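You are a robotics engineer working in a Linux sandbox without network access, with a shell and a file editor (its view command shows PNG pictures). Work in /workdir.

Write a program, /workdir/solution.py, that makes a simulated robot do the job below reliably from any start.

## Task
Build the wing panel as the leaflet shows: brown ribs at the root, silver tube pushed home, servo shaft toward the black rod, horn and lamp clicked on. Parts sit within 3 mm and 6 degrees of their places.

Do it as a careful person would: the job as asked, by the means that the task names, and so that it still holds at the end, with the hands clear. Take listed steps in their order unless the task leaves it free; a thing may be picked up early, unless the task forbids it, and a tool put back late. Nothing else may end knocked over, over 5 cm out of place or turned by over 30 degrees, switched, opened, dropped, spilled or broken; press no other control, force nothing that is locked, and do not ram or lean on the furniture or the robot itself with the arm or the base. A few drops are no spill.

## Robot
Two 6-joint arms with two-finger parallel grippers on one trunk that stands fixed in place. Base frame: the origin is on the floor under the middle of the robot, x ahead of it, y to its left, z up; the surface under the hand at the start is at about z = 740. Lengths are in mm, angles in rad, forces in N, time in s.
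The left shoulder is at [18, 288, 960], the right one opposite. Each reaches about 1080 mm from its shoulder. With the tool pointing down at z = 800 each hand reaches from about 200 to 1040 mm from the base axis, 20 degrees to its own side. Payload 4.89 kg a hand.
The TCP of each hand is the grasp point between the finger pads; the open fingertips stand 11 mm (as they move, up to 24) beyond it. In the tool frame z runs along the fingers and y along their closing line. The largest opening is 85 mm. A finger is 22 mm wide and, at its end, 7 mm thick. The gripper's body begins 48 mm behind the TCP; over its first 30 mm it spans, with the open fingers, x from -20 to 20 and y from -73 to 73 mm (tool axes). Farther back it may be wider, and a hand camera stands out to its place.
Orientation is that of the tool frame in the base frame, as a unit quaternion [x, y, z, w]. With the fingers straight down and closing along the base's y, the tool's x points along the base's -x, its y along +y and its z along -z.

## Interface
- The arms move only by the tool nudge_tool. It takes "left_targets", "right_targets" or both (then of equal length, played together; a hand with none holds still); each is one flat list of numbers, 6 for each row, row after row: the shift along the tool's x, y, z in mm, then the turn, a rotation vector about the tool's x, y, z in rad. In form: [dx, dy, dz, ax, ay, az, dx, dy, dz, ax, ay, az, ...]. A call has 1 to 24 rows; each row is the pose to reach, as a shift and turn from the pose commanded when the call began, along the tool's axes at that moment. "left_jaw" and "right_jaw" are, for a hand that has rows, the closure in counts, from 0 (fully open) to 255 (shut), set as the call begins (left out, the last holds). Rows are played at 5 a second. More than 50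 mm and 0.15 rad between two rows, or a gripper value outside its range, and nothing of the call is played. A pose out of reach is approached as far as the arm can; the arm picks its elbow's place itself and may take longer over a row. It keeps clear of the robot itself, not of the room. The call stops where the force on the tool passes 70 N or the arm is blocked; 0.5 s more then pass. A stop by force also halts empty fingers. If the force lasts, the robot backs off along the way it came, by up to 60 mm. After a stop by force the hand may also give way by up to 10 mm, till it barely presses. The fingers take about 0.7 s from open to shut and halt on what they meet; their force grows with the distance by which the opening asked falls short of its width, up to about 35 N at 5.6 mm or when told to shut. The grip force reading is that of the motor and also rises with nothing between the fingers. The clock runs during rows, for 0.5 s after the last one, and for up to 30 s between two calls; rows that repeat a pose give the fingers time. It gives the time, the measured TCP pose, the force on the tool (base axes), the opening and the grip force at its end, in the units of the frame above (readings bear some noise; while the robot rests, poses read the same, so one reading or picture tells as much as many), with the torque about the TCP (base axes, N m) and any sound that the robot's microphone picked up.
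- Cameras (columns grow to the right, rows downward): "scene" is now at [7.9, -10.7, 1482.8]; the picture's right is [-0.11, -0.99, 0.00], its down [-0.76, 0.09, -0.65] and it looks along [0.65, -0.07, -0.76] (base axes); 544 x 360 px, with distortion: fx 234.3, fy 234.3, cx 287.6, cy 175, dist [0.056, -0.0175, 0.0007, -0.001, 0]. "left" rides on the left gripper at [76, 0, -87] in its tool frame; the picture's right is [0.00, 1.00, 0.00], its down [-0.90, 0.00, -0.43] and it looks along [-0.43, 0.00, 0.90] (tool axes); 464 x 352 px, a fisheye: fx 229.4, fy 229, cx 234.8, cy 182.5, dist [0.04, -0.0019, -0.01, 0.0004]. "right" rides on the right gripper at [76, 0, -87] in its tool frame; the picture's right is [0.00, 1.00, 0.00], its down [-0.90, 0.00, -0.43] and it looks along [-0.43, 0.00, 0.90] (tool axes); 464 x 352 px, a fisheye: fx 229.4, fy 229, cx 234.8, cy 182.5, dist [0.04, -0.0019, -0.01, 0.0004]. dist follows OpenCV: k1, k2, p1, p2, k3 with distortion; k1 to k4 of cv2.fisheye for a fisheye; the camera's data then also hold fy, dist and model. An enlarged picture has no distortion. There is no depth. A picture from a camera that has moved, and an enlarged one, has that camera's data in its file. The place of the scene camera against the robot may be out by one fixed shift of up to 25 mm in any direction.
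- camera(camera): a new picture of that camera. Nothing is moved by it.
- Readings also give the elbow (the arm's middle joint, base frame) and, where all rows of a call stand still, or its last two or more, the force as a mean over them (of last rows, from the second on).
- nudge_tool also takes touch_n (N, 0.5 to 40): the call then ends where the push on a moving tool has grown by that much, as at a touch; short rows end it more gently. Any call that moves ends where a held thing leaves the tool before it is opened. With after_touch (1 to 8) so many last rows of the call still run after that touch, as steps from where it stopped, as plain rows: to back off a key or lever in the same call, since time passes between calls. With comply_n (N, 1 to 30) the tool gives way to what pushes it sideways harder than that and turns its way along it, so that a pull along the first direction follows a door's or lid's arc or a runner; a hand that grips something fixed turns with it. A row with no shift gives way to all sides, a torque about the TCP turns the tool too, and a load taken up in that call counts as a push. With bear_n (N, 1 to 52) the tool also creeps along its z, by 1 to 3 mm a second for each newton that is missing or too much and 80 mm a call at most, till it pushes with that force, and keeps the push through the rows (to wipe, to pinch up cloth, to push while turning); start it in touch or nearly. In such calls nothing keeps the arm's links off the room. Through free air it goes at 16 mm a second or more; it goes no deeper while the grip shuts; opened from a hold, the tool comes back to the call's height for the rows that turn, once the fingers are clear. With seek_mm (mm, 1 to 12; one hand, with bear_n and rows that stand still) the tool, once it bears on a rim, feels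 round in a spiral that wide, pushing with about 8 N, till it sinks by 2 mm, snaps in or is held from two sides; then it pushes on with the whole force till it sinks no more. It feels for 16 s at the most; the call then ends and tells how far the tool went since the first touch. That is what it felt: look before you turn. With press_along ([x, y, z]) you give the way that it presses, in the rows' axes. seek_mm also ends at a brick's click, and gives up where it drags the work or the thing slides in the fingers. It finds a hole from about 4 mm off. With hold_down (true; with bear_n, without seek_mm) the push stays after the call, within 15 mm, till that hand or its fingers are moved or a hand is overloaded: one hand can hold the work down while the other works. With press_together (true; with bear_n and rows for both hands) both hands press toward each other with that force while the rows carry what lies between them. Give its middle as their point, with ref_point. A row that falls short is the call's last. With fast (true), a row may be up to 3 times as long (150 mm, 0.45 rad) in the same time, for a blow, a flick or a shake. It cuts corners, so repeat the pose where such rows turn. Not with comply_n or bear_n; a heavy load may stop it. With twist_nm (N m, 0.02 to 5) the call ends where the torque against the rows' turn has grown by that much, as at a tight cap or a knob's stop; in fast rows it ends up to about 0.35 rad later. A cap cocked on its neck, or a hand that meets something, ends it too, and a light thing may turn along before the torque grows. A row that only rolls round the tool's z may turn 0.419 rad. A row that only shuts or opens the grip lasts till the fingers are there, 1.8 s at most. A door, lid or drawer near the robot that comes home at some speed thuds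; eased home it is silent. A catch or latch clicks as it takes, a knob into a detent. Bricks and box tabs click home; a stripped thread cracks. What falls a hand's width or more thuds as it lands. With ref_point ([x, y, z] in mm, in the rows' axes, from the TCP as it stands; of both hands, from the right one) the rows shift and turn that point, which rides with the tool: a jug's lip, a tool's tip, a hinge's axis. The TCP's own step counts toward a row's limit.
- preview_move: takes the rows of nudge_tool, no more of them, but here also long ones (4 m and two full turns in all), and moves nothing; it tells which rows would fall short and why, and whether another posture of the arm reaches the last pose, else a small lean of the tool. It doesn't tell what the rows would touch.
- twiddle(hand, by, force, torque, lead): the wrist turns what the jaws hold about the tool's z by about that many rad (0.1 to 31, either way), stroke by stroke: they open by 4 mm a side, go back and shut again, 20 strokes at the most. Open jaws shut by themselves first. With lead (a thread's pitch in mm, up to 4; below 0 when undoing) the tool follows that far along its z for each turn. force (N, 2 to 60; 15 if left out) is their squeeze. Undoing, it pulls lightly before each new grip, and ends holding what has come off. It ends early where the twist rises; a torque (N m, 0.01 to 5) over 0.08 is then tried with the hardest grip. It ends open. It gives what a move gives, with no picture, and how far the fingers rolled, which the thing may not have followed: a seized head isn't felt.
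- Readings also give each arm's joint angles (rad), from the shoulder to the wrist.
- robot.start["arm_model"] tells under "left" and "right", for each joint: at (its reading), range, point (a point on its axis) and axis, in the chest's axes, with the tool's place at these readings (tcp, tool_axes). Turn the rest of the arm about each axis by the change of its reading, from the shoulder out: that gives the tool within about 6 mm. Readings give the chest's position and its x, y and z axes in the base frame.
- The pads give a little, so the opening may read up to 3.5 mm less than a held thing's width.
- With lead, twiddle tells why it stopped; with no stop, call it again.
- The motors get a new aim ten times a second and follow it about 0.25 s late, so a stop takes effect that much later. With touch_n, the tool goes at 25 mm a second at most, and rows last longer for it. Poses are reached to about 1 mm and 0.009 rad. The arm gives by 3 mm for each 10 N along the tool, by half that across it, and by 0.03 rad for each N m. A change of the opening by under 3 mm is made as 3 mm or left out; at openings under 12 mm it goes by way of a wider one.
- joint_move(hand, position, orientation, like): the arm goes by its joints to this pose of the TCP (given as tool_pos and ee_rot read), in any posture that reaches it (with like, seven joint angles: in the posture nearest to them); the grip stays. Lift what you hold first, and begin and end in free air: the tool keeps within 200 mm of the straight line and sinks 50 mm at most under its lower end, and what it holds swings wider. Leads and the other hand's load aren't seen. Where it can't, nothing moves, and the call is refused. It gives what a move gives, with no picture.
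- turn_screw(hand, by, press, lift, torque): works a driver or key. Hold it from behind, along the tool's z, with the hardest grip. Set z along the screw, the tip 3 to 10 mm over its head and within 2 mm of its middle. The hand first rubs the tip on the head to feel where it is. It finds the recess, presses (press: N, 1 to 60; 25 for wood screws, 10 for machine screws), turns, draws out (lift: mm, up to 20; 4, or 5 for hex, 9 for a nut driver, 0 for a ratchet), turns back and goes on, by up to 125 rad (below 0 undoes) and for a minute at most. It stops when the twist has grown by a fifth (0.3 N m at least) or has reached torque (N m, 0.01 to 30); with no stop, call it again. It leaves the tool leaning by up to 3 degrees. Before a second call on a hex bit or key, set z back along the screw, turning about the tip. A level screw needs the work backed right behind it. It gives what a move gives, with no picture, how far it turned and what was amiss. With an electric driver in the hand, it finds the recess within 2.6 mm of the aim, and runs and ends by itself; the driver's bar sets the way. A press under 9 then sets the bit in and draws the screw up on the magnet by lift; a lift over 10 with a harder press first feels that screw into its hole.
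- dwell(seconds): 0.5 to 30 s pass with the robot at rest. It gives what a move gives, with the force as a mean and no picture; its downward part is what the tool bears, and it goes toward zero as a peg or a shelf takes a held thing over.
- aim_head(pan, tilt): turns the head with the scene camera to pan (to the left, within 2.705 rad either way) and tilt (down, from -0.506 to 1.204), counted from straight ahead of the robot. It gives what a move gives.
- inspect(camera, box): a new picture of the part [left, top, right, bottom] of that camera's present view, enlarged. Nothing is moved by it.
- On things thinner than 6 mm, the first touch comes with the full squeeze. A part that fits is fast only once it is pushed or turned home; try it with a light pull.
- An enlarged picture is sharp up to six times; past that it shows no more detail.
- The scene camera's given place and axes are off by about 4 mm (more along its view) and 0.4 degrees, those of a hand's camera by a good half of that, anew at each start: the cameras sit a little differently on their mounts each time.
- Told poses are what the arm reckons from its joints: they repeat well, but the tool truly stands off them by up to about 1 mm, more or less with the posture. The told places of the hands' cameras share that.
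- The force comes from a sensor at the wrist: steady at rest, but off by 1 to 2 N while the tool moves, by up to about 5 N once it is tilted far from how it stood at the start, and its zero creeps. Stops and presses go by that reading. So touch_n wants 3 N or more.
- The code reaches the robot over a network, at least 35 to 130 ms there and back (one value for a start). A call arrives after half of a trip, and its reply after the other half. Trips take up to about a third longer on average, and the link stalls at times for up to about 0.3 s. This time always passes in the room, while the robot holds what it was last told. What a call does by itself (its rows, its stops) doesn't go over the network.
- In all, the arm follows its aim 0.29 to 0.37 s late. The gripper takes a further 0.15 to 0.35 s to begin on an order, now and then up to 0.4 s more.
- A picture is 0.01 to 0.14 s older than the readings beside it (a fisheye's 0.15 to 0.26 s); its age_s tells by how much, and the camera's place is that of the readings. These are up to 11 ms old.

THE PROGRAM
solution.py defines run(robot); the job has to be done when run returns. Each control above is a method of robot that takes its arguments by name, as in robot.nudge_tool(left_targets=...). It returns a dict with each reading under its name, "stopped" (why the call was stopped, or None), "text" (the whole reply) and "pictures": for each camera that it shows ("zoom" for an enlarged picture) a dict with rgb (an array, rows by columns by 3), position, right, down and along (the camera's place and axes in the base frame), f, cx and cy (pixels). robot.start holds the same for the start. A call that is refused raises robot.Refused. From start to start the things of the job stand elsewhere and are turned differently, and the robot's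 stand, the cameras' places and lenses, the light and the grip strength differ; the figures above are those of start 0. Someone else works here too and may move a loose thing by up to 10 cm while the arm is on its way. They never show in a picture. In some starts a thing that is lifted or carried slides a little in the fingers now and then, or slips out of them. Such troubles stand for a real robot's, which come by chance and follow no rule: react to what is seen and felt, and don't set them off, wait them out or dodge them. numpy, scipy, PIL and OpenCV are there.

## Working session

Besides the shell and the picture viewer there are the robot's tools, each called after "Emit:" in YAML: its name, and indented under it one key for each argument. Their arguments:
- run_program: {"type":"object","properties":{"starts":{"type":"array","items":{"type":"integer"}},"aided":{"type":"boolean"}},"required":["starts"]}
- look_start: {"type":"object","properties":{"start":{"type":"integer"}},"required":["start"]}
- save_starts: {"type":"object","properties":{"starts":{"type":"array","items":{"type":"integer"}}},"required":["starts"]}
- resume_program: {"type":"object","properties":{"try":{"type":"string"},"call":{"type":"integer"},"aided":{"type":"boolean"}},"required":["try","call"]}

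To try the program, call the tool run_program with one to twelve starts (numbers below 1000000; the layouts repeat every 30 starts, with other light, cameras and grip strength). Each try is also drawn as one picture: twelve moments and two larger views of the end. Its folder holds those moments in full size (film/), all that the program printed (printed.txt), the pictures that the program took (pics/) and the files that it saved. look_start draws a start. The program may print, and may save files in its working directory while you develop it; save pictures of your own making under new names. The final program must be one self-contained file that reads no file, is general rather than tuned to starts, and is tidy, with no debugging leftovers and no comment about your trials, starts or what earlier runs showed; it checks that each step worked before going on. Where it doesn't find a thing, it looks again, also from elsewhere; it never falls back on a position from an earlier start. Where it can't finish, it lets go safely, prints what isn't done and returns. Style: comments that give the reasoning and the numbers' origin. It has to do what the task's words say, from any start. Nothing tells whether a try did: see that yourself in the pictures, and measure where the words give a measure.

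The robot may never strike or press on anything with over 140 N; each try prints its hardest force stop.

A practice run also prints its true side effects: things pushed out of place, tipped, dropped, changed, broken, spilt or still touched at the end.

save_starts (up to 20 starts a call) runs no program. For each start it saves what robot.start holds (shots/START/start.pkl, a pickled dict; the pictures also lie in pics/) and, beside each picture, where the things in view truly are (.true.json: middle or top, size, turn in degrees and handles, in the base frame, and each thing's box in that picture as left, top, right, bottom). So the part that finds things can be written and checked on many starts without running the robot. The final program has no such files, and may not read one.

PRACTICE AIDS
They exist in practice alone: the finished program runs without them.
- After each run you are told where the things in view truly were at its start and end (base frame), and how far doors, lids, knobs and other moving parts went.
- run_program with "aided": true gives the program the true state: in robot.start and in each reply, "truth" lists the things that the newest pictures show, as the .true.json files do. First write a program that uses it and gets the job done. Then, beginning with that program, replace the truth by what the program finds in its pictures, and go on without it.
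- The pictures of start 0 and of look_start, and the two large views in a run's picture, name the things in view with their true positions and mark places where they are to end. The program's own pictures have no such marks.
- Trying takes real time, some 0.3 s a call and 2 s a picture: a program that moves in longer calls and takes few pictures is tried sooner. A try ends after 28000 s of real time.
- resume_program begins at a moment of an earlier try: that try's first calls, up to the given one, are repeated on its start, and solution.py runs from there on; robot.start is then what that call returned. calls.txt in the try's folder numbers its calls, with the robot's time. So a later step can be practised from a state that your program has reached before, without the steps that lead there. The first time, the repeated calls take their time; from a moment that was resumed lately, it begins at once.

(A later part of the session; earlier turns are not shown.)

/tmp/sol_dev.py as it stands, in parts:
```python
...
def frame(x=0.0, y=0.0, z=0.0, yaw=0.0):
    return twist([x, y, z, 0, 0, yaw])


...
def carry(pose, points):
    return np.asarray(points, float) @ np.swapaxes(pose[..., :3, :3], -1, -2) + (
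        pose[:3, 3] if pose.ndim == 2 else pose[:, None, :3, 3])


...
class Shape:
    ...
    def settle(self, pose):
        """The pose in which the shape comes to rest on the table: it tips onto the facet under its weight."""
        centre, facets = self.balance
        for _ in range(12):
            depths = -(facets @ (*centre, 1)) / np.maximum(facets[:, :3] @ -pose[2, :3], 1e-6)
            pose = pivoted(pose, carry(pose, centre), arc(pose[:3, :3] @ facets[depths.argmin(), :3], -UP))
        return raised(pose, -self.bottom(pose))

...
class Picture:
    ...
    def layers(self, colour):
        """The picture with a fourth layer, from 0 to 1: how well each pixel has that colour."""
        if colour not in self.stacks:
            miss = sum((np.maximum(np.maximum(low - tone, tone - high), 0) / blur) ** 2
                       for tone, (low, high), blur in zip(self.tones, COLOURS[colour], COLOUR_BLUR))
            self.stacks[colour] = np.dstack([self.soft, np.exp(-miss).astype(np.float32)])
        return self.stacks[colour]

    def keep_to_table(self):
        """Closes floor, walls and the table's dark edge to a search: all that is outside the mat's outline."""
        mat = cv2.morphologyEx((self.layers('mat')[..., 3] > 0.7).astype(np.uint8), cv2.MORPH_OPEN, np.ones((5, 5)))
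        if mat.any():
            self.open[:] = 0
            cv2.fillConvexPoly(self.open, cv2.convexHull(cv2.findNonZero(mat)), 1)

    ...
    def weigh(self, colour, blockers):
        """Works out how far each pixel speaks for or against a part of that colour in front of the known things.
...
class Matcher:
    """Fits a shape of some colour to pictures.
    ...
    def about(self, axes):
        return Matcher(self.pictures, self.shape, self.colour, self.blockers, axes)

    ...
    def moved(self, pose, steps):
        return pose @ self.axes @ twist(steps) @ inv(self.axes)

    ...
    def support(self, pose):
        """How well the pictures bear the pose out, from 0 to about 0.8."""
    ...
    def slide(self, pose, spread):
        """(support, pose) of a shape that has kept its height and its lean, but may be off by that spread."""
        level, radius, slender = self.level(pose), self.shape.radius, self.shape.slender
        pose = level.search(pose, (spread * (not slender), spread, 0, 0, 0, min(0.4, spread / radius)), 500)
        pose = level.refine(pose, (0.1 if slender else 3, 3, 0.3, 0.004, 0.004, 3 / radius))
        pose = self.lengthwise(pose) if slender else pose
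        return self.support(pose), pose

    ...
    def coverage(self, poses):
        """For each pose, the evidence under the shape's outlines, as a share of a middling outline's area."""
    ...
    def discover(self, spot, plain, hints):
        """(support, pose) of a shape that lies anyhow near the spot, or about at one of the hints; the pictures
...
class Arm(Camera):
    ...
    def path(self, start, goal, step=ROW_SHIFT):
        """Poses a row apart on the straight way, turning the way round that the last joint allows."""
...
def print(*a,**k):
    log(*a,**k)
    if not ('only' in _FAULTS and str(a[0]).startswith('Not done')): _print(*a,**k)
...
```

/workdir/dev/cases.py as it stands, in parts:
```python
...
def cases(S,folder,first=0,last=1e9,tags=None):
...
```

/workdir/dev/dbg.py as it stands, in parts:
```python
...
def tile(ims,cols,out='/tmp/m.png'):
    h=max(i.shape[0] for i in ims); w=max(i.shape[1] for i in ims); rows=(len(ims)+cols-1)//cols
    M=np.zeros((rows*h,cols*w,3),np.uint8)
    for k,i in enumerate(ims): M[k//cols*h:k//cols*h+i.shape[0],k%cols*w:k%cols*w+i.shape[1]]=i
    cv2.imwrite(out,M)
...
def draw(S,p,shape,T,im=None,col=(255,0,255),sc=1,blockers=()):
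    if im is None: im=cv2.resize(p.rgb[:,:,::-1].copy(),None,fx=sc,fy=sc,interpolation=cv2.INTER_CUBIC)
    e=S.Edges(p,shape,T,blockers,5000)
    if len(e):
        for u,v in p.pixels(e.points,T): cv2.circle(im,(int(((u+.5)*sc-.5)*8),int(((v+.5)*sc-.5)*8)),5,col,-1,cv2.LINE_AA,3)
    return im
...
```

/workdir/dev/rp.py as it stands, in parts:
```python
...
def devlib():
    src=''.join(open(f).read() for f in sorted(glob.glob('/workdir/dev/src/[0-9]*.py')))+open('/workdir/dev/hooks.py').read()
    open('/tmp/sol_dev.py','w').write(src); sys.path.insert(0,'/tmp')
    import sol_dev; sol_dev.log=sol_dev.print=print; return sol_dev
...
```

```bash
cd /workdir; cat dev/src/30_vision.py
```

```text
# ------------------------------------------------------------------------------------------------ vision

# Colours are judged against the green mat, which cancels the light and the camera's cast. Each has ranges of
# warmth log(R/B), greenness log(G/sqrt(RB)) and lightness log(mean/mat's mean), with the mat set to MAT.
MAT = np.array([70.0, 105.0, 86.0], np.float32)
COLOURS = {
    'mat': ((-0.3, -0.05), (0.2, 0.45), (-0.6, 0.5)),
    'blue': ((-1.4, -0.3), (-0.3, 0.08), (-0.8, 1.0)),
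    'spruce': ((0.45, 0.85), (0.07, 0.17), (-0.4, 0.8)),
    'balsa': ((0.2, 0.48), (0.02, 0.11), (-0.35, 0.9)),
    'brown': ((0.45, 1.1), (-0.03, 0.08), (-1.0, 0.45)),
    'wood': ((0.2, 1.1), (-0.03, 0.11), (-1.0, 0.9)),
    'white': ((-0.08, 0.07), (-0.06, 0.05), (0.45, 2.0)),
    'pale': ((-0.1, 0.16), (-0.06, 0.05), (-0.6, 2.0)),     # white in the fingers' shadow
    'silver': ((-0.08, 0.14), (-0.05, 0.09), (-0.1, 2.0)),
    'paper': ((0.0, 0.2), (-0.04, 0.06), (0.3, 2.0)),
    'black': ((-0.2, 0.2), (-0.1, 0.1), (-3.0, -0.6)),
    'grey': ((-0.1, 0.08), (-0.02, 0.12), (-0.9, 0.2)),
    'neutral': ((-0.1, 0.16), (-0.04, 0.12), (-0.9, 2.0)),  # the grey servo together with its white label
    'orange': ((0.95, 1.6), (-0.1, 0.1), (-0.8, 0.7)),
    'red': ((0.6, 1.8), (-0.9, -0.28), (-1.0, 0.6)),
}
COLOUR_BLUR = (0.08, 0.05, 0.2)     # how gradually the three ranges end
FACE_SPREAD = (0.15, 0.07, 0.35)    # how much the three vary over one face, by grain and shadows


def mat_colour(rgb):
    """The mat's colour in a picture, or None if it hardly shows."""
    flat = rgb[::3, ::3].reshape(-1, 3).astype(np.float32)
    red, green, blue = np.log(flat + 8).T
    mat = (green - red > 0.3) & (green - blue > 0.08) & (flat[:, 1] > 45)
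    return np.median(flat[mat], axis=0) if mat.mean() > 0.03 else None


class Picture:
    """An enlarged, so undistorted, picture. Its pose is the camera's: x to the right, y down, z ahead."""

    def __init__(self, rgb, focal, centre, pose, mat):
        self.rgb, self.focal, self.centre, self.pose = rgb, focal, np.array(centre), pose
        self.soft = cv2.GaussianBlur(rgb.astype(np.float32), (0, 0), 0.8)
        red, green, blue = cv2.split(np.log(self.soft * (MAT / mat) + 8))
        self.tones = (red - blue, green - (red + blue) / 2, (red + green + blue) / 3 - np.log(MAT + 8).mean())
        self.blockers = []      # (shape, pose, margin) of what stands in the way
        self.stacks = {}
        self.depth = self.evidence = None
        self.open = np.ones(rgb.shape[:2], np.float32)      # where a search may look

    def layers(self, colour):
        """The picture with a fourth layer, from 0 to 1: how well each pixel has that colour."""
        if colour not in self.stacks:
            miss = sum((np.maximum(np.maximum(low - tone, tone - high), 0) / blur) ** 2
                       for tone, (low, high), blur in zip(self.tones, COLOURS[colour], COLOUR_BLUR))
            self.stacks[colour] = np.dstack([self.soft, np.exp(-miss).astype(np.float32)])
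        return self.stacks[colour]

    def keep_to_table(self):
        """Closes floor, walls and the table's dark edge to a search: all that is outside the mat's outline."""
        mat = cv2.morphologyEx((self.layers('mat')[..., 3] > 0.7).astype(np.uint8), cv2.MORPH_OPEN, np.ones((5, 5)))
        if mat.any():
            self.open[:] = 0
            cv2.fillConvexPoly(self.open, cv2.convexHull(cv2.findNonZero(mat)), 1)

    def cover(self, shape, pose):
        """Closes what a known thing takes up to a search."""
        for solid in shape.solids:
            outline = cv2.convexHull(self.pixels(solid, pose).clip(-9999, 9999).round().astype(np.int32))
            cv2.fillConvexPoly(self.open, outline, 0)
            cv2.polylines(self.open, [outline], True, 0, 2)

    def faces(self, blockers):
        """For each pixel, the depth and the number of the nearest face of the known things."""
        size = np.array(self.rgb.shape[1::-1])
        depth, numbers, count = np.full(size[::-1], 1e4, np.float32), np.zeros(size[::-1], int), 1
        for shape, pose, margin in blockers:
            view = inv(pose) @ self.pose
            for solid, planes in zip(shape.solids, shape.planes):
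                at = self.pixels(solid, pose)
                (left, top), (right, bottom) = np.clip([at.min(0) - 9, at.max(0) + 9], 0, size).astype(int)
                rows, columns = np.mgrid[top:bottom, left:right]
                rays = np.dstack([columns - self.centre[0], rows - self.centre[1], np.full(rows.shape, self.focal)])
                slopes = rays.astype(np.float32) @ (planes[:, :3] @ view[:3, :3] / self.focal).T.astype(np.float32)
                cuts = (margin - planes @ view[:, 3]).astype(np.float32) / np.where(slopes == 0, 1e-9, slopes)
                entries = np.where(slopes < 0, cuts, 0)
                window = np.s_[top:bottom, left:right]
                nearer = entries.max(2) < np.minimum(np.where(slopes < 0, 1e4, cuts).min(2), depth[window])
                depth[window][nearer] = entries.max(2)[nearer]
                numbers[window][nearer] = count + entries.argmax(2)[nearer]
                count += len(planes)
        return depth, numbers

    def weigh(self, colour, blockers):
        """Works out how far each pixel speaks for or against a part of that colour in front of the known things.

        The colour counts only where the face that is known to be there, give or take two pixels, looks different."""
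        self.depth, numbers = self.faces([*self.blockers, *blockers])
        present, numbers = np.unique(numbers, return_inverse=True)
        numbers = numbers.reshape(self.depth.shape)
        tones = np.dstack(self.tones) / np.array(FACE_SPREAD, np.float32)
        usual = np.array([ndimage.median(tone, numbers, np.arange(len(present))) for tone in cv2.split(tones)]).T
        usual = usual.astype(np.float32)[numbers]
        change = np.min([((tones - np.roll(usual, shift, (0, 1))) ** 2).sum(2)
                         for shift in product((-2, 0, 2), repeat=2)], axis=0)
        like = self.layers('neutral' if colour == 'grey' else colour)[..., 3] * np.maximum(self.open, self.depth < 1e4)
        self.evidence = like * (1 - np.exp(-change)) - 0.6 * (1 - like)

    def votes(self, points, poses):
        """The evidence at points in those poses; none where they are hidden or out of the picture."""
        seen = carry(inv(self.pose) @ poses, points)
        at = self.centre + self.focal * seen[..., :2] / np.maximum(seen[..., 2:], 1.0)
        return sample(self.evidence, at) * (seen[..., 2] < sample(self.depth, at) + 3) * self.holds(at)

    @property
    def eye(self):
        return self.pose[:3, 3]

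    def pixels(self, points, pose=np.eye(4)):
        """Where points, given in a frame with that pose (or those poses), lie in the picture."""
        seen = carry(inv(self.pose) @ pose, points)
        return self.centre + self.focal * seen[..., :2] / np.maximum(seen[..., 2:], 1.0)

    def ground(self, pixels, height):
        """The points at that height which lie behind the pixels."""
        rays = np.c_[(np.atleast_2d(pixels) - self.centre) / self.focal, np.ones(len(np.atleast_2d(pixels)))]
        rays = rays @ self.pose[:3, :3].T
        return self.eye + rays * (height - self.eye[2]) / np.minimum(rays[:, 2:], -0.05)

    def holds(self, pixels):
        return ((pixels > 3) & (pixels < np.array(self.rgb.shape[1::-1]) - 4)).all(-1)

    def scale(self, points):
        """Pixels per mm at the points."""
        return self.focal / np.maximum((points - self.eye) @ self.pose[:3, 2], 1.0)


def sample(image, pixels):
    pixels = pixels.astype(np.float32)
    return cv2.remap(image, pixels[..., 0], pixels[..., 1], cv2.INTER_LINEAR, borderMode=cv2.BORDER_REPLICATE)


class Edges:
    """The edges of a posed shape that a picture should show."""

    def __init__(self, picture, shape, pose, blockers=(), most=700):
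        self.picture, shape = picture, shape.look
        eye = carry(inv(pose), picture.eye)
        view = unit(eye - shape.points)
        a, b = (view * shape.face_a).sum(1), (view * shape.face_b).sum(1)
        crease = (a > 0) & (b > 0) & ((shape.face_a * shape.face_b).sum(1) < 0.8)
        index = np.flatnonzero(((a * b < 0) | crease) & picture.holds(picture.pixels(shape.points, pose)))
        index = index[~shape.hides(shape.points[index], eye, -0.05)]
        for other, where, margin in (*picture.blockers, *blockers):
            index = index[~other.hides(carry(inv(where) @ pose, shape.points[index]),
                                       carry(inv(where), picture.eye), margin)]
        # Thinning by weight spares the short edges.
        total = np.cumsum(shape.weight[index])
        self.weight = shape.weight[index]
        if len(index) > most:
            keep, count = np.unique(np.searchsorted(total, (np.arange(most) + 0.5) / most * total[-1]),
                                    return_counts=True)
            index, self.weight = index[keep], count * total[-1] / most
        self.points, self.outline = shape.points[index], ~crease[index]
        at = picture.pixels(self.points, pose)
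        self.along = unit(picture.pixels(self.points + 0.2 * shape.along[index], pose) - at)
        self.out = self.along[:, ::-1] * (-1, 1)
        outward = picture.pixels(self.points + 0.2 * (shape.face_a + shape.face_b)[index], pose) - at
        self.out *= np.where((self.out * outward).sum(1) < 0, -1, 1)[:, None]
        self.scale = picture.scale(carry(pose, self.points))

    def __len__(self):
        return len(self.points)

    def fits(self, poses, gap, colour):
        """For each pose and point, from 0 to 1: whether the edge has a step across it and the colour inside."""
        at = self.picture.pixels(self.points, poses)
        step = self.out * np.maximum(gap * self.scale, 1.2)[:, None]
        image = self.picture.layers(colour)
        inner, outer = sample(image, at - step), sample(image, at + step)
        change = ((inner[..., :3] - outer[..., :3]) ** 2).sum(-1)
        sharp = change / (change + 18.0 ** 2)
        return self.picture.holds(at) * np.where(
            self.outline, sharp * (0.15 + 0.85 * inner[..., 3]) * (1 - 0.4 * outer[..., 3]),
            (0.5 + 0.5 * sharp) * (0.1 + 0.5 * inner[..., 3] * outer[..., 3]))

    def score(self, poses, gap, colour):
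        return self.fits(poses, gap, colour) @ self.weight

    def match(self, pose, reach):
        """Looks across each edge, up to the reach in mm, for a step; gives its pixel and how much it counts."""
        at = self.picture.pixels(self.points, pose)
        span = np.maximum(reach * self.scale, 2.0)
        count = int(min(24, max(5, 2 * span.max())))
        offsets = np.linspace(-1, 1, 2 * count + 1) * span[:, None]
        line = at[:, None] + offsets[..., None] * self.out[:, None]
        across = 0.7 * self.out[:, None]
        slope = norm(sum(sample(self.picture.soft, line + across + k * self.along[:, None])
                         - sample(self.picture.soft, line - across + k * self.along[:, None])
                         for k in (-1.5, 0, 1.5)), axis=2) / 3
        left, middle, right = slope[:, :-2], slope[:, 1:-1], slope[:, 2:]
        peaks = middle * ((middle >= left) & (middle > right))
        best = np.argmax(peaks * np.exp(-(offsets[:, 1:-1] / span[:, None]) ** 2), axis=1)
        a, b, c, peak, offset = (v[np.arange(len(best)), best] for v in (left, middle, right, peaks, offsets[:, 1:]))
        offset = offset + 0.5 * (a - c) / np.minimum(a - 2 * b + c, -1e-6) * span / count * (peak > 0)
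        return at + offset[:, None] * self.out, peak ** 2 / (peak ** 2 + 6.0 ** 2) * (peak > 2.5)


def solve(residuals, prior, sigma, weights, tolerance):
    """Robust Gauss-Newton: the step that brings the residuals (in pixels) to zero, held by a prior."""
    step = np.zeros(len(sigma))
    base = residuals(step)
    jacobian = np.array([(residuals(1e-5 * e) - base) / 1e-5 for e in np.eye(len(sigma))]).T
    for _ in range(5):
        w = weights / (1 + ((base + jacobian @ step) / tolerance) ** 2) ** 2
        information = jacobian.T @ (jacobian * w[:, None]) + np.diag(1 / np.square(sigma))
        step = np.linalg.solve(information, -jacobian.T @ (w * base) - prior / np.square(sigma))
    return step


FREE = 1e3                  # a sigma that leaves a freedom to the pictures
REACHES = (1.5, 0.8, 0.5)   # mm: how far each round of a fit looks for its edges
SEEN = 0.3                  # the support from which a fit counts; chance gives under 0.2


class Matcher:
    """Fits a shape of some colour to pictures.

    Its six freedoms are the shifts along and the turns about the axes, which are a pose in the shape's frame."""

    def __init__(self, pictures, shape, colour, blockers=(), axes=np.eye(4)):
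        self.pictures, self.shape, self.colour, self.blockers, self.axes = pictures, shape, colour, blockers, axes
        spreads = (carry(inv(axes), shape.corners) ** 2).mean(0)
        self.levers = np.r_[1, 1, 1, np.sqrt(spreads.sum() - spreads)]      # mm that each freedom moves the shape

    def about(self, axes):
        return Matcher(self.pictures, self.shape, self.colour, self.blockers, axes)

    def level(self, pose):
        """The matcher whose axes stand upright in the middle of the shape when that has the pose."""
        return self.about(inv(pose) @ frame(*carry(pose, self.shape.middle), yaw_of(pose)))

    def moved(self, pose, steps):
        return pose @ self.axes @ twist(steps) @ inv(self.axes)

    def edges(self, pose, most=700):
        return [e for e in (Edges(p, self.shape, pose, self.blockers, most) for p in self.pictures) if len(e)]

    def search(self, pose, spread, tries=700):
        """The best scoring pose within the spread (six half-widths), by narrowing random draws."""
        sets = self.edges(pose, 200)
        if not sets:
            return pose
        random = np.random.default_rng(0)
        spread = np.array(spread, float)
        draws = random.uniform(-1, 1, (2 * tries, 6)) * spread
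        for gap in (1.6, 1.2, 0.8, 0.5):
            scores = sum(e.score(self.moved(pose, draws), gap, self.colour) for e in sets)
            best = draws[np.argsort(-scores)[:12]]
            width = np.minimum(np.maximum(0.6 * gap / self.levers, 0.5 * best.std(0)), 0.5 * spread)
            draws = np.vstack([best, best[random.integers(0, 12, tries)] + random.normal(size=(tries, 6)) * width])
        return self.moved(pose, best[0])

    def refine(self, pose, sigma, prior=None, reaches=REACHES):
        """Fits the edges closely; sigma says how far each freedom may stray from the prior pose."""
        prior = pose if prior is None else prior
        sets = self.edges(pose)
        for reach in reaches if sets else ():
            found = [e.match(pose, reach) for e in sets]

            def residuals(step):
                return np.concatenate([((e.picture.pixels(e.points, self.moved(pose, step)) - at) * e.out).sum(1)
                                       for e, (at, _) in zip(sets, found)])

            # Close up, it is no longer the pixels that limit a fit but the model, which is good to some 0.3 mm.
            weights = np.concatenate([e.weight * trust / (1 + (0.3 * e.scale) ** 2)
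                                      for e, (_, trust) in zip(sets, found)])
            tolerance = np.concatenate([np.maximum(0.6 * reach * e.scale, 1.0) for e in sets])
            strayed = untwist(inv(prior @ self.axes) @ pose @ self.axes)
            pose = self.moved(pose, solve(residuals, strayed, np.array(sigma), weights, tolerance))
        return pose

    def support(self, pose):
        """How well the pictures bear the pose out, from 0 to about 0.8."""
        sets = self.edges(pose)
        share = sum(e.score(pose[None], 0.5, self.colour)[0] for e in sets) / (sum(e.weight.sum() for e in sets) + 3.0)
        for picture in self.pictures if self.shape.white_spot else ():
            at = picture.pixels([[self.shape.white_spot]], pose)
            share += 0.12 * sample(picture.layers('white'), at)[0, 0, 3] / len(self.pictures)
        return share

    def sharpness(self, pose):
        """The share of the shape's edges, creases included, that show as a step of any colour."""
        return np.concatenate([[0], *(e.match(pose, 0.4)[1] for e in self.edges(pose))]).mean()

    def confirm(self, expected, sigma, spread):
        """(support, pose) of a shape that should be within sigma of the expected pose.

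        Among many edges some other pose always fits a little, so one within the spread must fit clearly better."""
        near = self.refine(expected, sigma)
        far = self.refine(self.search(expected, spread), np.add(sigma, 0.4 * np.array(spread)), expected)
        fits = [(self.support(pose), pose) for pose in (near, far)]
        log('     near', round(fits[0][0], 2), untwist(inv(expected) @ near) * DEG, 'far', round(fits[1][0], 2), untwist(inv(expected) @ far) * DEG)  #DEV
        show('anchor' if self.shape is JIG else 'confirm', self.pictures, [(self.shape, near, self.blockers), (self.shape, far, self.blockers)], self.colour, expected, sigma, spread, self.axes)  #DEV
        return fits[int(fits[1][0] > 1.05 * fits[0][0] + 0.03)]

    def lengthwise(self, pose, reach=30):
        """The pose of a slender shape, shifted up to the reach to its ends, which count for too little in other fits.

        The outline is run on past the ends: an end is where it stops showing, within 15 mm, and has an edge across
        it. A clear one scores about 1. Where an arm begins to hide the shape it looks much the same, so a shift has
        to pay for itself."""
        shifts, end = np.arange(-reach, reach, 0.25), self.shape.look.high[0]
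        poses = pose @ twist(np.outer(shifts, (1, 0, 0, 0, 0, 0)))
        scores = -0.1 * np.tanh(abs(shifts) / 2) - 0.2 * abs(shifts) / reach
        for picture in self.pictures:
            flanks, own = (Edges(picture, shape, pose, self.blockers, 9999) for shape in (self.shape.drawn_out, self.shape))
            xs = flanks.points[flanks.outline, 0]
            if np.any(abs(xs) < end):
                fits = flanks.fits(pose[None], 0.6, self.colour)[0, flanks.outline]
                showing = fits / max(fits[abs(xs) < end].mean(), 0.2) - 0.5
                for side in (1, -1):
                    beyond = side * (xs - shifts[:, None]) - end
                    weights = np.maximum(1 - abs(beyond) / 15, 0) / 5
                    inside, outside = weights * (beyond < 0) @ showing, weights * (beyond > 0) @ -showing
                    cap = own.outline & (side * own.points[:, 0] > end - 0.1)
                    across = own.fits(poses, 0.6, self.colour)[:, cap].mean(1) if cap.any() else 0.3
                    scores += np.sqrt(inside.clip(0.05) * outside.clip(0.05)) * (0.3 + across)
        log('     lengthwise', shifts[scores.argmax()], round(scores.max(), 2), round(scores[4 * int(reach)], 2))  #DEV
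        return poses[scores.argmax()]

    def slide(self, pose, spread):
        """(support, pose) of a shape that has kept its height and its lean, but may be off by that spread."""
        level, radius, slender = self.level(pose), self.shape.radius, self.shape.slender
        pose = level.search(pose, (spread * (not slender), spread, 0, 0, 0, min(0.4, spread / radius)), 500)
        pose = level.refine(pose, (0.1 if slender else 3, 3, 0.3, 0.004, 0.004, 3 / radius))
        pose = self.lengthwise(pose) if slender else pose
        return self.support(pose), pose

    def rock(self, pose):
        """The pose of a long shape that may be rolled off the given one by up to 0.3 rad."""
        return self.confirm(pose, (0.1, 0.3, 0.3, 0.004, 0.002, 0.002), (0, 4, 3, 0.3, 0, 0))[1]

    def recognise(self, guess, loyalty=0.0):
        """(support, pose) of a shape that rests about at the guess.

        A small outline tells little about the turn, a long one all but which end is which: each way is tried,
        and where they fit alike to within the loyalty, the guess is kept."""
        ways = 2 if self.shape.radius > 30 else 8
        fits = [self.slide(pivoted(guess, carry(guess, self.shape.middle), UP * way * math.tau / ways), 10)
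                for way in range(ways)]
        log('     ways', [round(float(f[0]), 2) for f in fits]) if self.shape in (STRIP, FULL_RACK) or loyalty > 0.03 else 0  #DEV
        return max(fits, key=lambda fit: fit[0] + loyalty * (fit is fits[0]))

    def coverage(self, poses):
        """For each pose, the evidence under the shape's outlines, as a share of a middling outline's area."""
        points, normals = self.shape.skin
        sunk = poses[:, 2, :3] @ points.T + poses[:, 2, 3:] < -1.5
        total = 0
        for picture in self.pictures:
            views = unit(carry(inv(poses), picture.eye[None])[:, 0] - self.shape.middle)
            total += (np.where(sunk, -1, picture.votes(points, poses)) * np.maximum(views @ normals.T, 0)).sum(1)
        return total / (len(self.pictures) * norm(normals, axis=1).sum() / 4)

    def gather(self, poses, first_step, keep):
        """Lets each pose climb to where it covers the most evidence; gives the best few that differ."""
        random = np.random.default_rng(0)
        centred = self.about(frame(*self.shape.middle))
        scale = np.r_[1 + np.ptp(self.shape.corners, axis=0) / 100, 1 / centred.levers[3:]]
        for step in np.geomspace(first_step, 0.3, 14):
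            steps = random.normal(size=(len(poses), 30, 6)) * step * scale * (random.random((len(poses), 30, 6)) < 0.5)
            steps[:, 0] = 0
            draws = centred.moved(np.repeat(poses, 30, axis=0), steps.reshape(-1, 6))
            scores = self.coverage(draws).reshape(-1, 30)
            poses = draws[np.arange(len(poses)) * 30 + scores.argmax(1)]
        return self.distinct(poses, scores.max(1), keep)

    def distinct(self, poses, scores, keep):
        """The best poses, leaving out those that put the shape's corners nearly where a better one does."""
        corners = carry(poses, box(*zip(self.shape.low, self.shape.high)))
        chosen = []
        while len(chosen) < keep and scores.max() > -FREE:
            chosen.append(scores.argmax())
            scores = np.where(norm(corners - corners[chosen[-1]], axis=2).max(1) < 6, -FREE, scores)
        return poses[chosen]

    def proposals(self, spot):
        """Poses through the space near the spot that two pictures or more take for the part."""
        shape, random, count = self.shape, np.random.default_rng(0), 6000
        cell = 2.5 if shape.radius > 50 else 1.5
        sides = np.arange(-shape.radius - 60, shape.radius + 60, cell)
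        layer = np.dstack([*np.meshgrid(sides + spot[0], sides + spot[1]), np.zeros((len(sides),) * 2)])
        cells, heats = [], []
        for height in np.arange(1, 85, cell):
            heat = sum(picture.votes(layer, frame(z=height)) for picture in self.pictures)
            cells.append(layer[heat > 1.2] + height * UP)
            heats.append(np.exp(2 * heat[heat > 1.2]))
        cells, heats = np.vstack(cells), np.concatenate(heats)
        if len(cells) < 8:
            return None
        # Two cells far apart, but within the shape's length, tell the way that a long shape runs.
        a, b = cells[random.choice(len(cells), (2, 3 * count), p=heats / heats.sum())]
        spans = norm(b - a, axis=1)
        pairs = np.argsort(np.where(spans < 2 * shape.radius, -spans, 0))[:count]
        a, b, slack = a[pairs], b[pairs], np.maximum(shape.radius - spans[pairs, None] / 2, 0)
        if shape.radius > 50:
            x, y, z = unit(b - a).T
            angles = np.c_[np.arctan2(y, x), -np.arcsin(z), random.uniform(0, math.tau, count)]
            middles = (a + b) / 2 + unit(b - a) * slack * random.uniform(-1, 1, (count, 1))
        else:
            # A small shape mostly lies square on one of its sides.
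            angles = random.uniform(0, math.tau, (count, 3))
            angles[::2, 1:] = (angles[::2, 1:] / (math.pi / 2)).round() * math.pi / 2
            middles = (a + b) / 2
        return twist(np.c_[middles, Rotation.from_euler('ZYX', angles).as_rotvec()]) @ frame(*-shape.middle)

    def discover(self, spot, plain, hints):
        """(support, pose) of a shape that lies anyhow near the spot, or about at one of the hints; the pictures
        must have been weighed, and plain picks one of the poses that look the same.

        Its colour tells the place, and its edges tell which of the ways that cover much the same is the true one."""
        shape, centred = self.shape, self.about(frame(*self.shape.middle))
        poses, starts = self.proposals(spot), list(hints)
        if poses is not None:
            poses = self.gather(self.distinct(poses, self.coverage(poses), 30), 5.0, 3)
            turns = Rotation.create_group('O').as_rotvec()
            turns = turns[(abs(twist(np.c_[0 * turns, turns])[:, 0, 0]) > 0.5) | (shape.radius < 30)]
            turned = [centred.moved(pose, np.c_[0 * turns, turns]) for pose in poses]
            starts += list(self.gather(np.vstack(turned), 3.0, 8))
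            # On a ground of its own colour, only the ends of a rib stand out; it may be rolled anyhow about them.
            if shape is RIB:
                starts += [poses[0] @ end @ rolled(angle, 6) for end in END_FOR_END for angle in ALL_ROUND]
        fits = []
        for pose in starts:
            pose = plain(centred.refine(centred.search(plain(pose), 3 / centred.levers, 300), 3 / centred.levers))
            fits.append((self.support(pose), pose, 0))
            # Lying on the table is likely and exact, and all but certain where there is nothing to lean on.
            lying, alone = shape.settle(pose), self.room(pose) > 4
            if alone or shape.apart(pose, lying) < 7:
                fits.append((*self.slide(lying, 3), 0.2 if alone or shape.apart(pose, lying) < 2.5 else 0.06))
        if not fits:
            return 0, None
        scores = [seen + bonus + 0.4 * self.coverage(pose[None])[0] - self.oddness(pose) for seen, pose, bonus in fits]
        seen, pose, _ = fits[np.argmax(scores)]
        log('     fits', [(int(i), round(scores[i], 2), round(fits[i][0], 2)) for i in np.argsort(scores)[::-1][:4]], 'cover', round(self.coverage(pose[None])[0], 2), 'odd', round(self.oddness(pose), 2))  #DEV
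        return seen * (self.coverage(pose[None])[0] > 0.1 and self.oddness(pose) < 1), plain(pose)

    def room(self, pose):
        """How far the shape is from the known things, up to 8 mm."""
        return min((shape.gap(self.shape, inv(where) @ pose, 8) for shape, where, _ in self.blockers), default=8)

    def oddness(self, pose):
        """A penalty for a pose that floats, sinks into something, or is that of a known twin."""
        twin = any(shape is self.shape and shape.apart(pose, where) < 7 for shape, where, _ in self.blockers)
        return twin + 0.04 * max(0, abs(min(self.shape.bottom(pose), self.room(pose))) - 1.5)


def sightings(picture, shape, colour, region, rest=np.eye(4), most=4, swing=None):
    """Poses at which the shape, resting as given, may lie in the region ((x0, x1), (y0, y1)); best first.

    The picture is laid flat at the shape's height, and the shape's outline from above is slid and turned over it.
    Long outlines look the same after half a turn, so they are turned by no more than that."""
    rest = frame(*-carry(rest, shape.middle)[:2]) @ rest
    solids = [carry(rest, solid) for solid in shape.solids]
    corners = np.vstack(solids)
    height = 0.35 * corners[:, 2].min() + 0.65 * corners[:, 2].max()
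    radius = norm(corners[:, :2], axis=1).max()
    cell = 2.5 if radius > 50 else 1.5
    swing = swing or (math.pi / 2 if radius > 25 else math.pi)
    xs, ys = (np.arange(low - radius, high + radius, cell) for low, high in region)
    at = picture.pixels(np.dstack([*np.meshgrid(xs, ys), np.full((len(ys), len(xs)), height)]))
    flat = sample(picture.layers(colour)[..., 3] * picture.open, at) * picture.holds(at)
    half = int(radius / cell) + 5
    best, best_yaw = np.zeros_like(flat), np.zeros_like(flat)
    for yaw in np.arange(-swing, swing, min(0.3, 4.5 / radius)):
        mask = np.zeros((2 * half + 1,) * 2, np.uint8)
        for solid in solids:
            outline = (carry(frame(yaw=yaw), solid)[:, :2] / cell + half) * 16
            cv2.fillConvexPoly(mask, cv2.convexHull(outline.astype(np.int32)), 1, cv2.LINE_4, 4)
        ring = cv2.dilate(mask, np.ones((7, 7))) - cv2.dilate(mask, np.ones((3, 3)))
        fit = cv2.filter2D(flat, -1, (mask / mask.sum() - ring / ring.sum()).astype(np.float32),
                           borderType=cv2.BORDER_CONSTANT)
        best_yaw[fit > best] = yaw
        best = np.maximum(best, fit)
    best *= np.outer(abs(ys - np.mean(region[1])) < np.ptp(region[1]) / 2,
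                     abs(xs - np.mean(region[0])) < np.ptp(region[0]) / 2)
    poses = []
    while len(poses) < most and best.max() > 0.12:
        row, column = np.unravel_index(best.argmax(), best.shape)
        place = frame(xs[column], ys[row], 0, best_yaw[row, column])
        poses.append(place @ rest)
        taken = cv2.convexHull(((carry(place, corners)[:, :2] - (xs[0], ys[0])) / cell).astype(np.int32))
        cv2.fillConvexPoly(best, taken, 0)
        cv2.polylines(best, [taken], True, 0, 7)
    return poses
```

View /tmp/m.png

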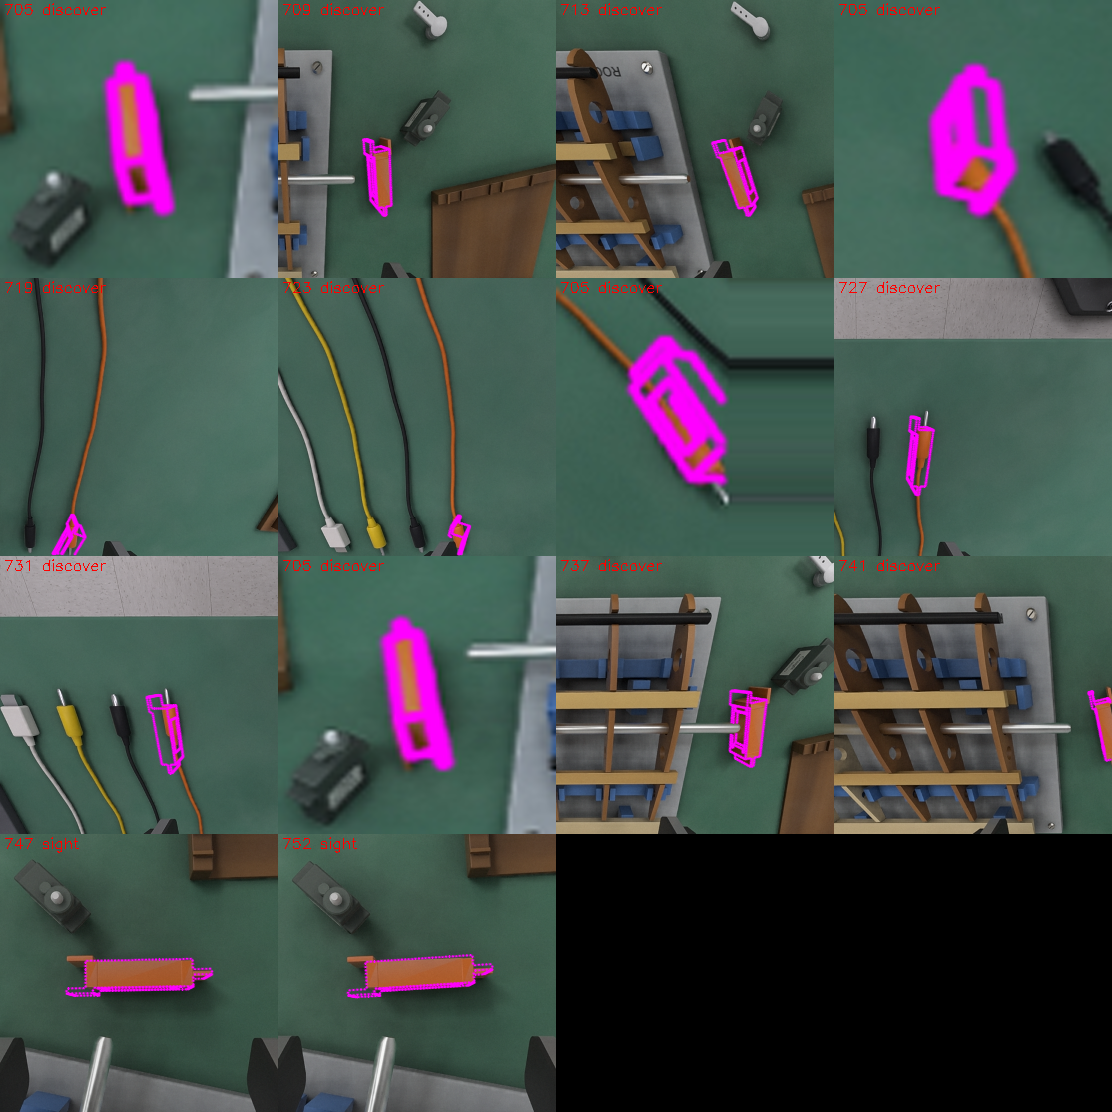

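```bash
cd /workdir; grep -n "MOUNT" dev/src/20_models.py; grep -n -A12 "^MOUNT = " dev/src/20_models.py; grep -n -A45 "^class Shape" dev/src/10_geometry.py | head -90
```

```text
93:MOUNT = Shape(mount_solids(), 1.5)
301:SERVO_MOUNT = Kind('servo mount', MOUNT, 'orange', 0.0,
302:                   grips(MOUNT, ACROSS, at((0, -8, 8), 9), STEEP, (6,), True) + small_grips(MOUNT, 7, 10))
93:MOUNT = Shape(mount_solids(), 1.5)
94-SERVO = Shape([box((-14, 14), (-6.65, 6.65), (0, 25.6)), box((-19.4, 19.4), (-6.65, 6.65), (18.6, 20.3)),
95-               lathe(((6.44, 25.6), (6.44, 29.6)), SHAFT), lathe(((2.6, 25.6), (2.6, 28.9)), 1.3, 0, 16),
96-               lathe(((2.44, 29.6), (2.44, 33.2), (1.7, 34.4)), SHAFT, 0, 16)], 1.0, (SHAFT, 0, 33))
97-HORN = Shape([lathe(((5.5, 0), (5.5, 9))), box((4, 22), (-3, 3), (6.9, 8.9))], 1.0)
98-LAMP = Shape([lathe(((6.5, 0), (6.5, 10), (5.3, 12.5), (3.2, 15), (1, 16)))], 1.0)
99-
100-# What the parts come in, and the leaflet, which leans back by 30 degrees from its foot at x = 0.
101-RACK_BASE = box((-57, 66), (-105, 105), (0, 5))
102-RACK_SLOTS = [frame(0, y, 5) for y in range(90, -91, -30)]
103-RACK = Shape([RACK_BASE] + [carry(slot, box((x - 6, x + 6), (2.8 * side, 6.7 * side), (0, 6)))
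104-                            for slot, x, side in product(RACK_SLOTS, (-45, 55), (1, -1))], 3.0)
105-FULL_RACK = Shape([RACK_BASE] + [carry(slot, solid) for slot in RACK_SLOTS for solid in RIB.solids], 3.0)
114:class Shape:
115-    """A union of convex solids, each given by its corners, with sample points along its outer edges.
116-
117-    A white spot is a point that shows white whatever the colour of the rest. The look is the shape whose edges
118-    a picture shows, where that is not the shape itself."""
119-
120-    def __init__(self, solids, spacing=2.0, white_spot=None, look=None):
121-        self.solids, self.white_spot, self.look = solids, white_spot, look or self
122-        self.corners = np.vstack(solids)
123-        self.planes = []
124-        rows = []
125-        for corners in solids:
126-            hull = ConvexHull(corners)
127-            normals = hull.equations[:, :3]
128-            self.planes.append(np.unique(hull.equations.round(5), axis=0))
129-            for a, others in enumerate(hull.neighbors):
130-                for k, b in enumerate(others):
131-                    if b > a and normals[a] @ normals[b] < 0.9999:
132-                        p, q = corners[np.delete(hull.simplices[a], k)]
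133-                        length = norm(q - p)
134-                        count = max(1, int(length / spacing))
135-                        # Short edges weigh more per mm: they alone fix a long part lengthwise.
136-                        weight = length / count / math.sqrt(max(length, 6.0))
137-                        rows += [np.r_[p + t * (q - p), (q - p) / length, normals[a], normals[b], weight]
138-                                 for t in (np.arange(count) + 0.5) / count]
139-        rows = np.array(rows)
140-        points, a, b = rows[:, :3], rows[:, 6:9], rows[:, 9:12]
141-        # An edge is a mere seam where one of its faces runs on into another solid.
142-        seam = (self.distance(points + 0.1 * a - 0.03 * b) < 0) | (self.distance(points + 0.1 * b - 0.03 * a) < 0)
143-        self.points, self.along, self.face_a, self.face_b = np.hsplit(rows[~seam, :12], 4)
144-        self.weight = rows[~seam, 12]
145-        self.low, self.high = self.corners.min(0), self.corners.max(0)
146-        self.middle = (self.low + self.high) / 2
147-        self.radius = norm(self.corners - self.middle, axis=1).max()
148-        self.slender = self.high[0] - self.low[0] > 10 * (self.high - self.low)[1:].max()
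149-
150-    @cached_property
151-    def skin(self):
152-        """Points strewn evenly over the surface, and their normals, each as long as the area that it stands for."""
153-        hulls = [ConvexHull(corners) for corners in self.solids]
154-        triangles = np.vstack([hull.points[hull.simplices] for hull in hulls])
155-        areas = norm(np.cross(*(triangles[:, k] - triangles[:, 0] for k in (1, 2))), axis=1) / 2
156-        count = 360
157-        drawn = np.searchsorted(np.cumsum(areas), (np.arange(count) + 0.5) / count * areas.sum())
158-        points = np.einsum('nk,nkd->nd', np.random.default_rng(0).dirichlet((1, 1, 1), count), triangles[drawn])
159-        normals = np.vstack([hull.equations[:, :3] for hull in hulls])[drawn]
```

```bash
cd /workdir; sed -n 70,92p dev/src/20_models.py; cat dev/disc.py; cat > /tmp/t2.py <<'E'
import sys; sys.path.insert(0,'/workdir/dev')
from cases import *
S=devlib()
for tag,pictures,items,extra in cases(S,'runs/041_start9',712,714,['discover']):
    sh,T,bl=items[0]; colour,spot,jig,kind,hints=extra
    for p in pictures: p.keep_to_table(); p.weigh(colour,bl)
    m=S.Matcher(pictures,sh,colour,bl); c=m.about(S.frame(*sh.middle)); ims=[]
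    for r in ((0,0,0),(np.pi,0,0),(0,np.pi,0),(0,0,np.pi)):
        P=c.moved(T,np.r_[0,0,0,r]); seen,P=m.slide(sh.settle(P),8)
        print(r,round(seen,2),[round(S.Matcher([p],sh,colour,bl).support(P),2) for p in pictures],m.coverage(P[None]).round(2),S.carry(P,sh.middle),P[:3,0],P[:3,2])
        ims.append(draw(S,pictures[1],sh,P,None,(255,0,255),1.5,bl)[180:600,120:400])
    ims.append(cv2.resize(cv2.cvtColor((pictures[1].layers('orange')[...,3]*255).astype(np.uint8),8),None,fx=1.5,fy=1.5)[180:600,120:400])
    tile(ims,5)
    print(m.discover(spot,kind.plain,hints)[0])
E
python /tmp/t2.py
```

```text
    def wall(inner, outer, side):
        """In section, with the chamfer that leads the servo in."""
        return np.array([(inner, 0), (outer, 0), (outer, 12.4), (inner + 1.7, 12.4), (inner, 10.3)]) * (side, 1)

    solids = [box((-33, -21.1), (-11.6, 11.6), (12.4, 14.7)), box((24.4, 33), (-11.6, 11.6), (4.7, 7.1))]
    for side in (1, -1):
        solids += [box((19.4 * side, 24.4 * side), (-11.6, 11.6), (0, 12.4)),
                   prism_x(wall(7.2, 11.6, side), (-19.4, 19.4)), prism_y(wall(14.4, 19.4, side), (-7.2, 7.2))]
    return solids


SHAFT = -7.15   # x of the shaft on the servo
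JIG = Shape(jig_solids(), 3.0)
COMBS = Shape(JIG.solids[1:], 3.0)   # the jig's blue parts
SPAR = Shape([box((-175, 175), (-5, 5), (0, 6))])
RIB = Shape(foil_solids((-2, 2)), 1.3)
TIP = Shape(tip_solids())
WEDGE = twist([0, 0, 2.07, -0.086, 0, 0])   # the middle plane of the trailing edge when that lies on a face
STRIP = Shape([carry(WEDGE, prism_x(((-12.5, -3.15), (12.5, -1), (12.5, 1), (-12.5, 3.15)), (-168, 168)))])
ROD = Shape([dowel(((3, -175), (3, 175)), 3)], 3.0)
# The tube's flanks mirror what lies under it, so only its upper part stands out.
GLEAM = Shape([dowel(((1.8, -92.5), (3, -89.2), (3, 89.2), (1.8, 92.5)), 5)])
TUBE = Shape([dowel(((2.5, -92.5), (4, -89.2), (4, 89.2), (2.5, 92.5)), 4)], look=GLEAM)
"""disc.py folder first last [hint]: runs discover again on a run's recorded searches"""
import sys,time; sys.path.insert(0,'/workdir/dev')
from cases import *
S=devlib(); S.show=lambda *a:None; a=sys.argv; ims=[]
for tag,ps,items,extra in cases(S,a[1],int(a[2]),int(a[3]),['discover']):
    sh,old,bl=items[0]; colour,spot=extra[:2]
    kind=extra[3] if len(extra)>3 else next(k for k in vars(S).values() if isinstance(k,S.Kind) and k.shape is sh)
    if max(ps[0].rgb.shape)<700: ps=ps[1:]
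    for p in ps: p.keep_to_table(); p.weigh(colour,bl)
    t=time.time(); m=S.Matcher(ps,sh,colour,bl); seen,pose=m.discover(spot,kind.plain,extra[4] if len(extra)>4 and len(a)>4 else [])
    print(ps[-1].call,kind.name,'old %.2f new %.2f'%(m.support(old),seen),'%.0fs'%(time.time()-t),*([] if pose is None else (S.carry(pose,sh.middle).round(1),pose[:3,0],pose[:3,2])))
    if pose is not None:
        for p in ps[-2:]: im=draw(S,p,sh,pose,None,(255,0,255),.6,bl); cv2.putText(im,f'{p.call}',(3,14),0,.5,(0,0,255),1); ims.append(im)
if ims: tile(ims,4)
(0, 0, 0) 0.28 [0.35, 0.25, 0.24] [0.57] [27.01 79.83 11.98] [0.98 0.19 0.  ] [ 0.19 -0.98 -0.  ]
(3.141592653589793, 0, 0) 0.29 [0.36, 0.22, 0.29] [0.49] [27.71 82.12 12.02] [ 0.98  0.22 -0.  ] [-0.22  0.98  0.  ]
(0, 3.141592653589793, 0) 0.25 [0.33, 0.19, 0.23] [0.53] [27.71 82.13 11.99] [-0.98 -0.22  0.  ] [-0.22  0.98  0.  ]
(0, 0, 3.141592653589793) 0.25 [0.31, 0.21, 0.2] [0.52] [27.21 79.77 11.97] [-0.98 -0.21 -0.  ] [ 0.21 -0.98 -0.  ]
     fits [(1, 0.71, 0.28), (13, 0.69, 0.29), (15, 0.69, 0.29), (9, 0.69, 0.29)] cover 0.57 odd 0.0
0.2812621194347884
```

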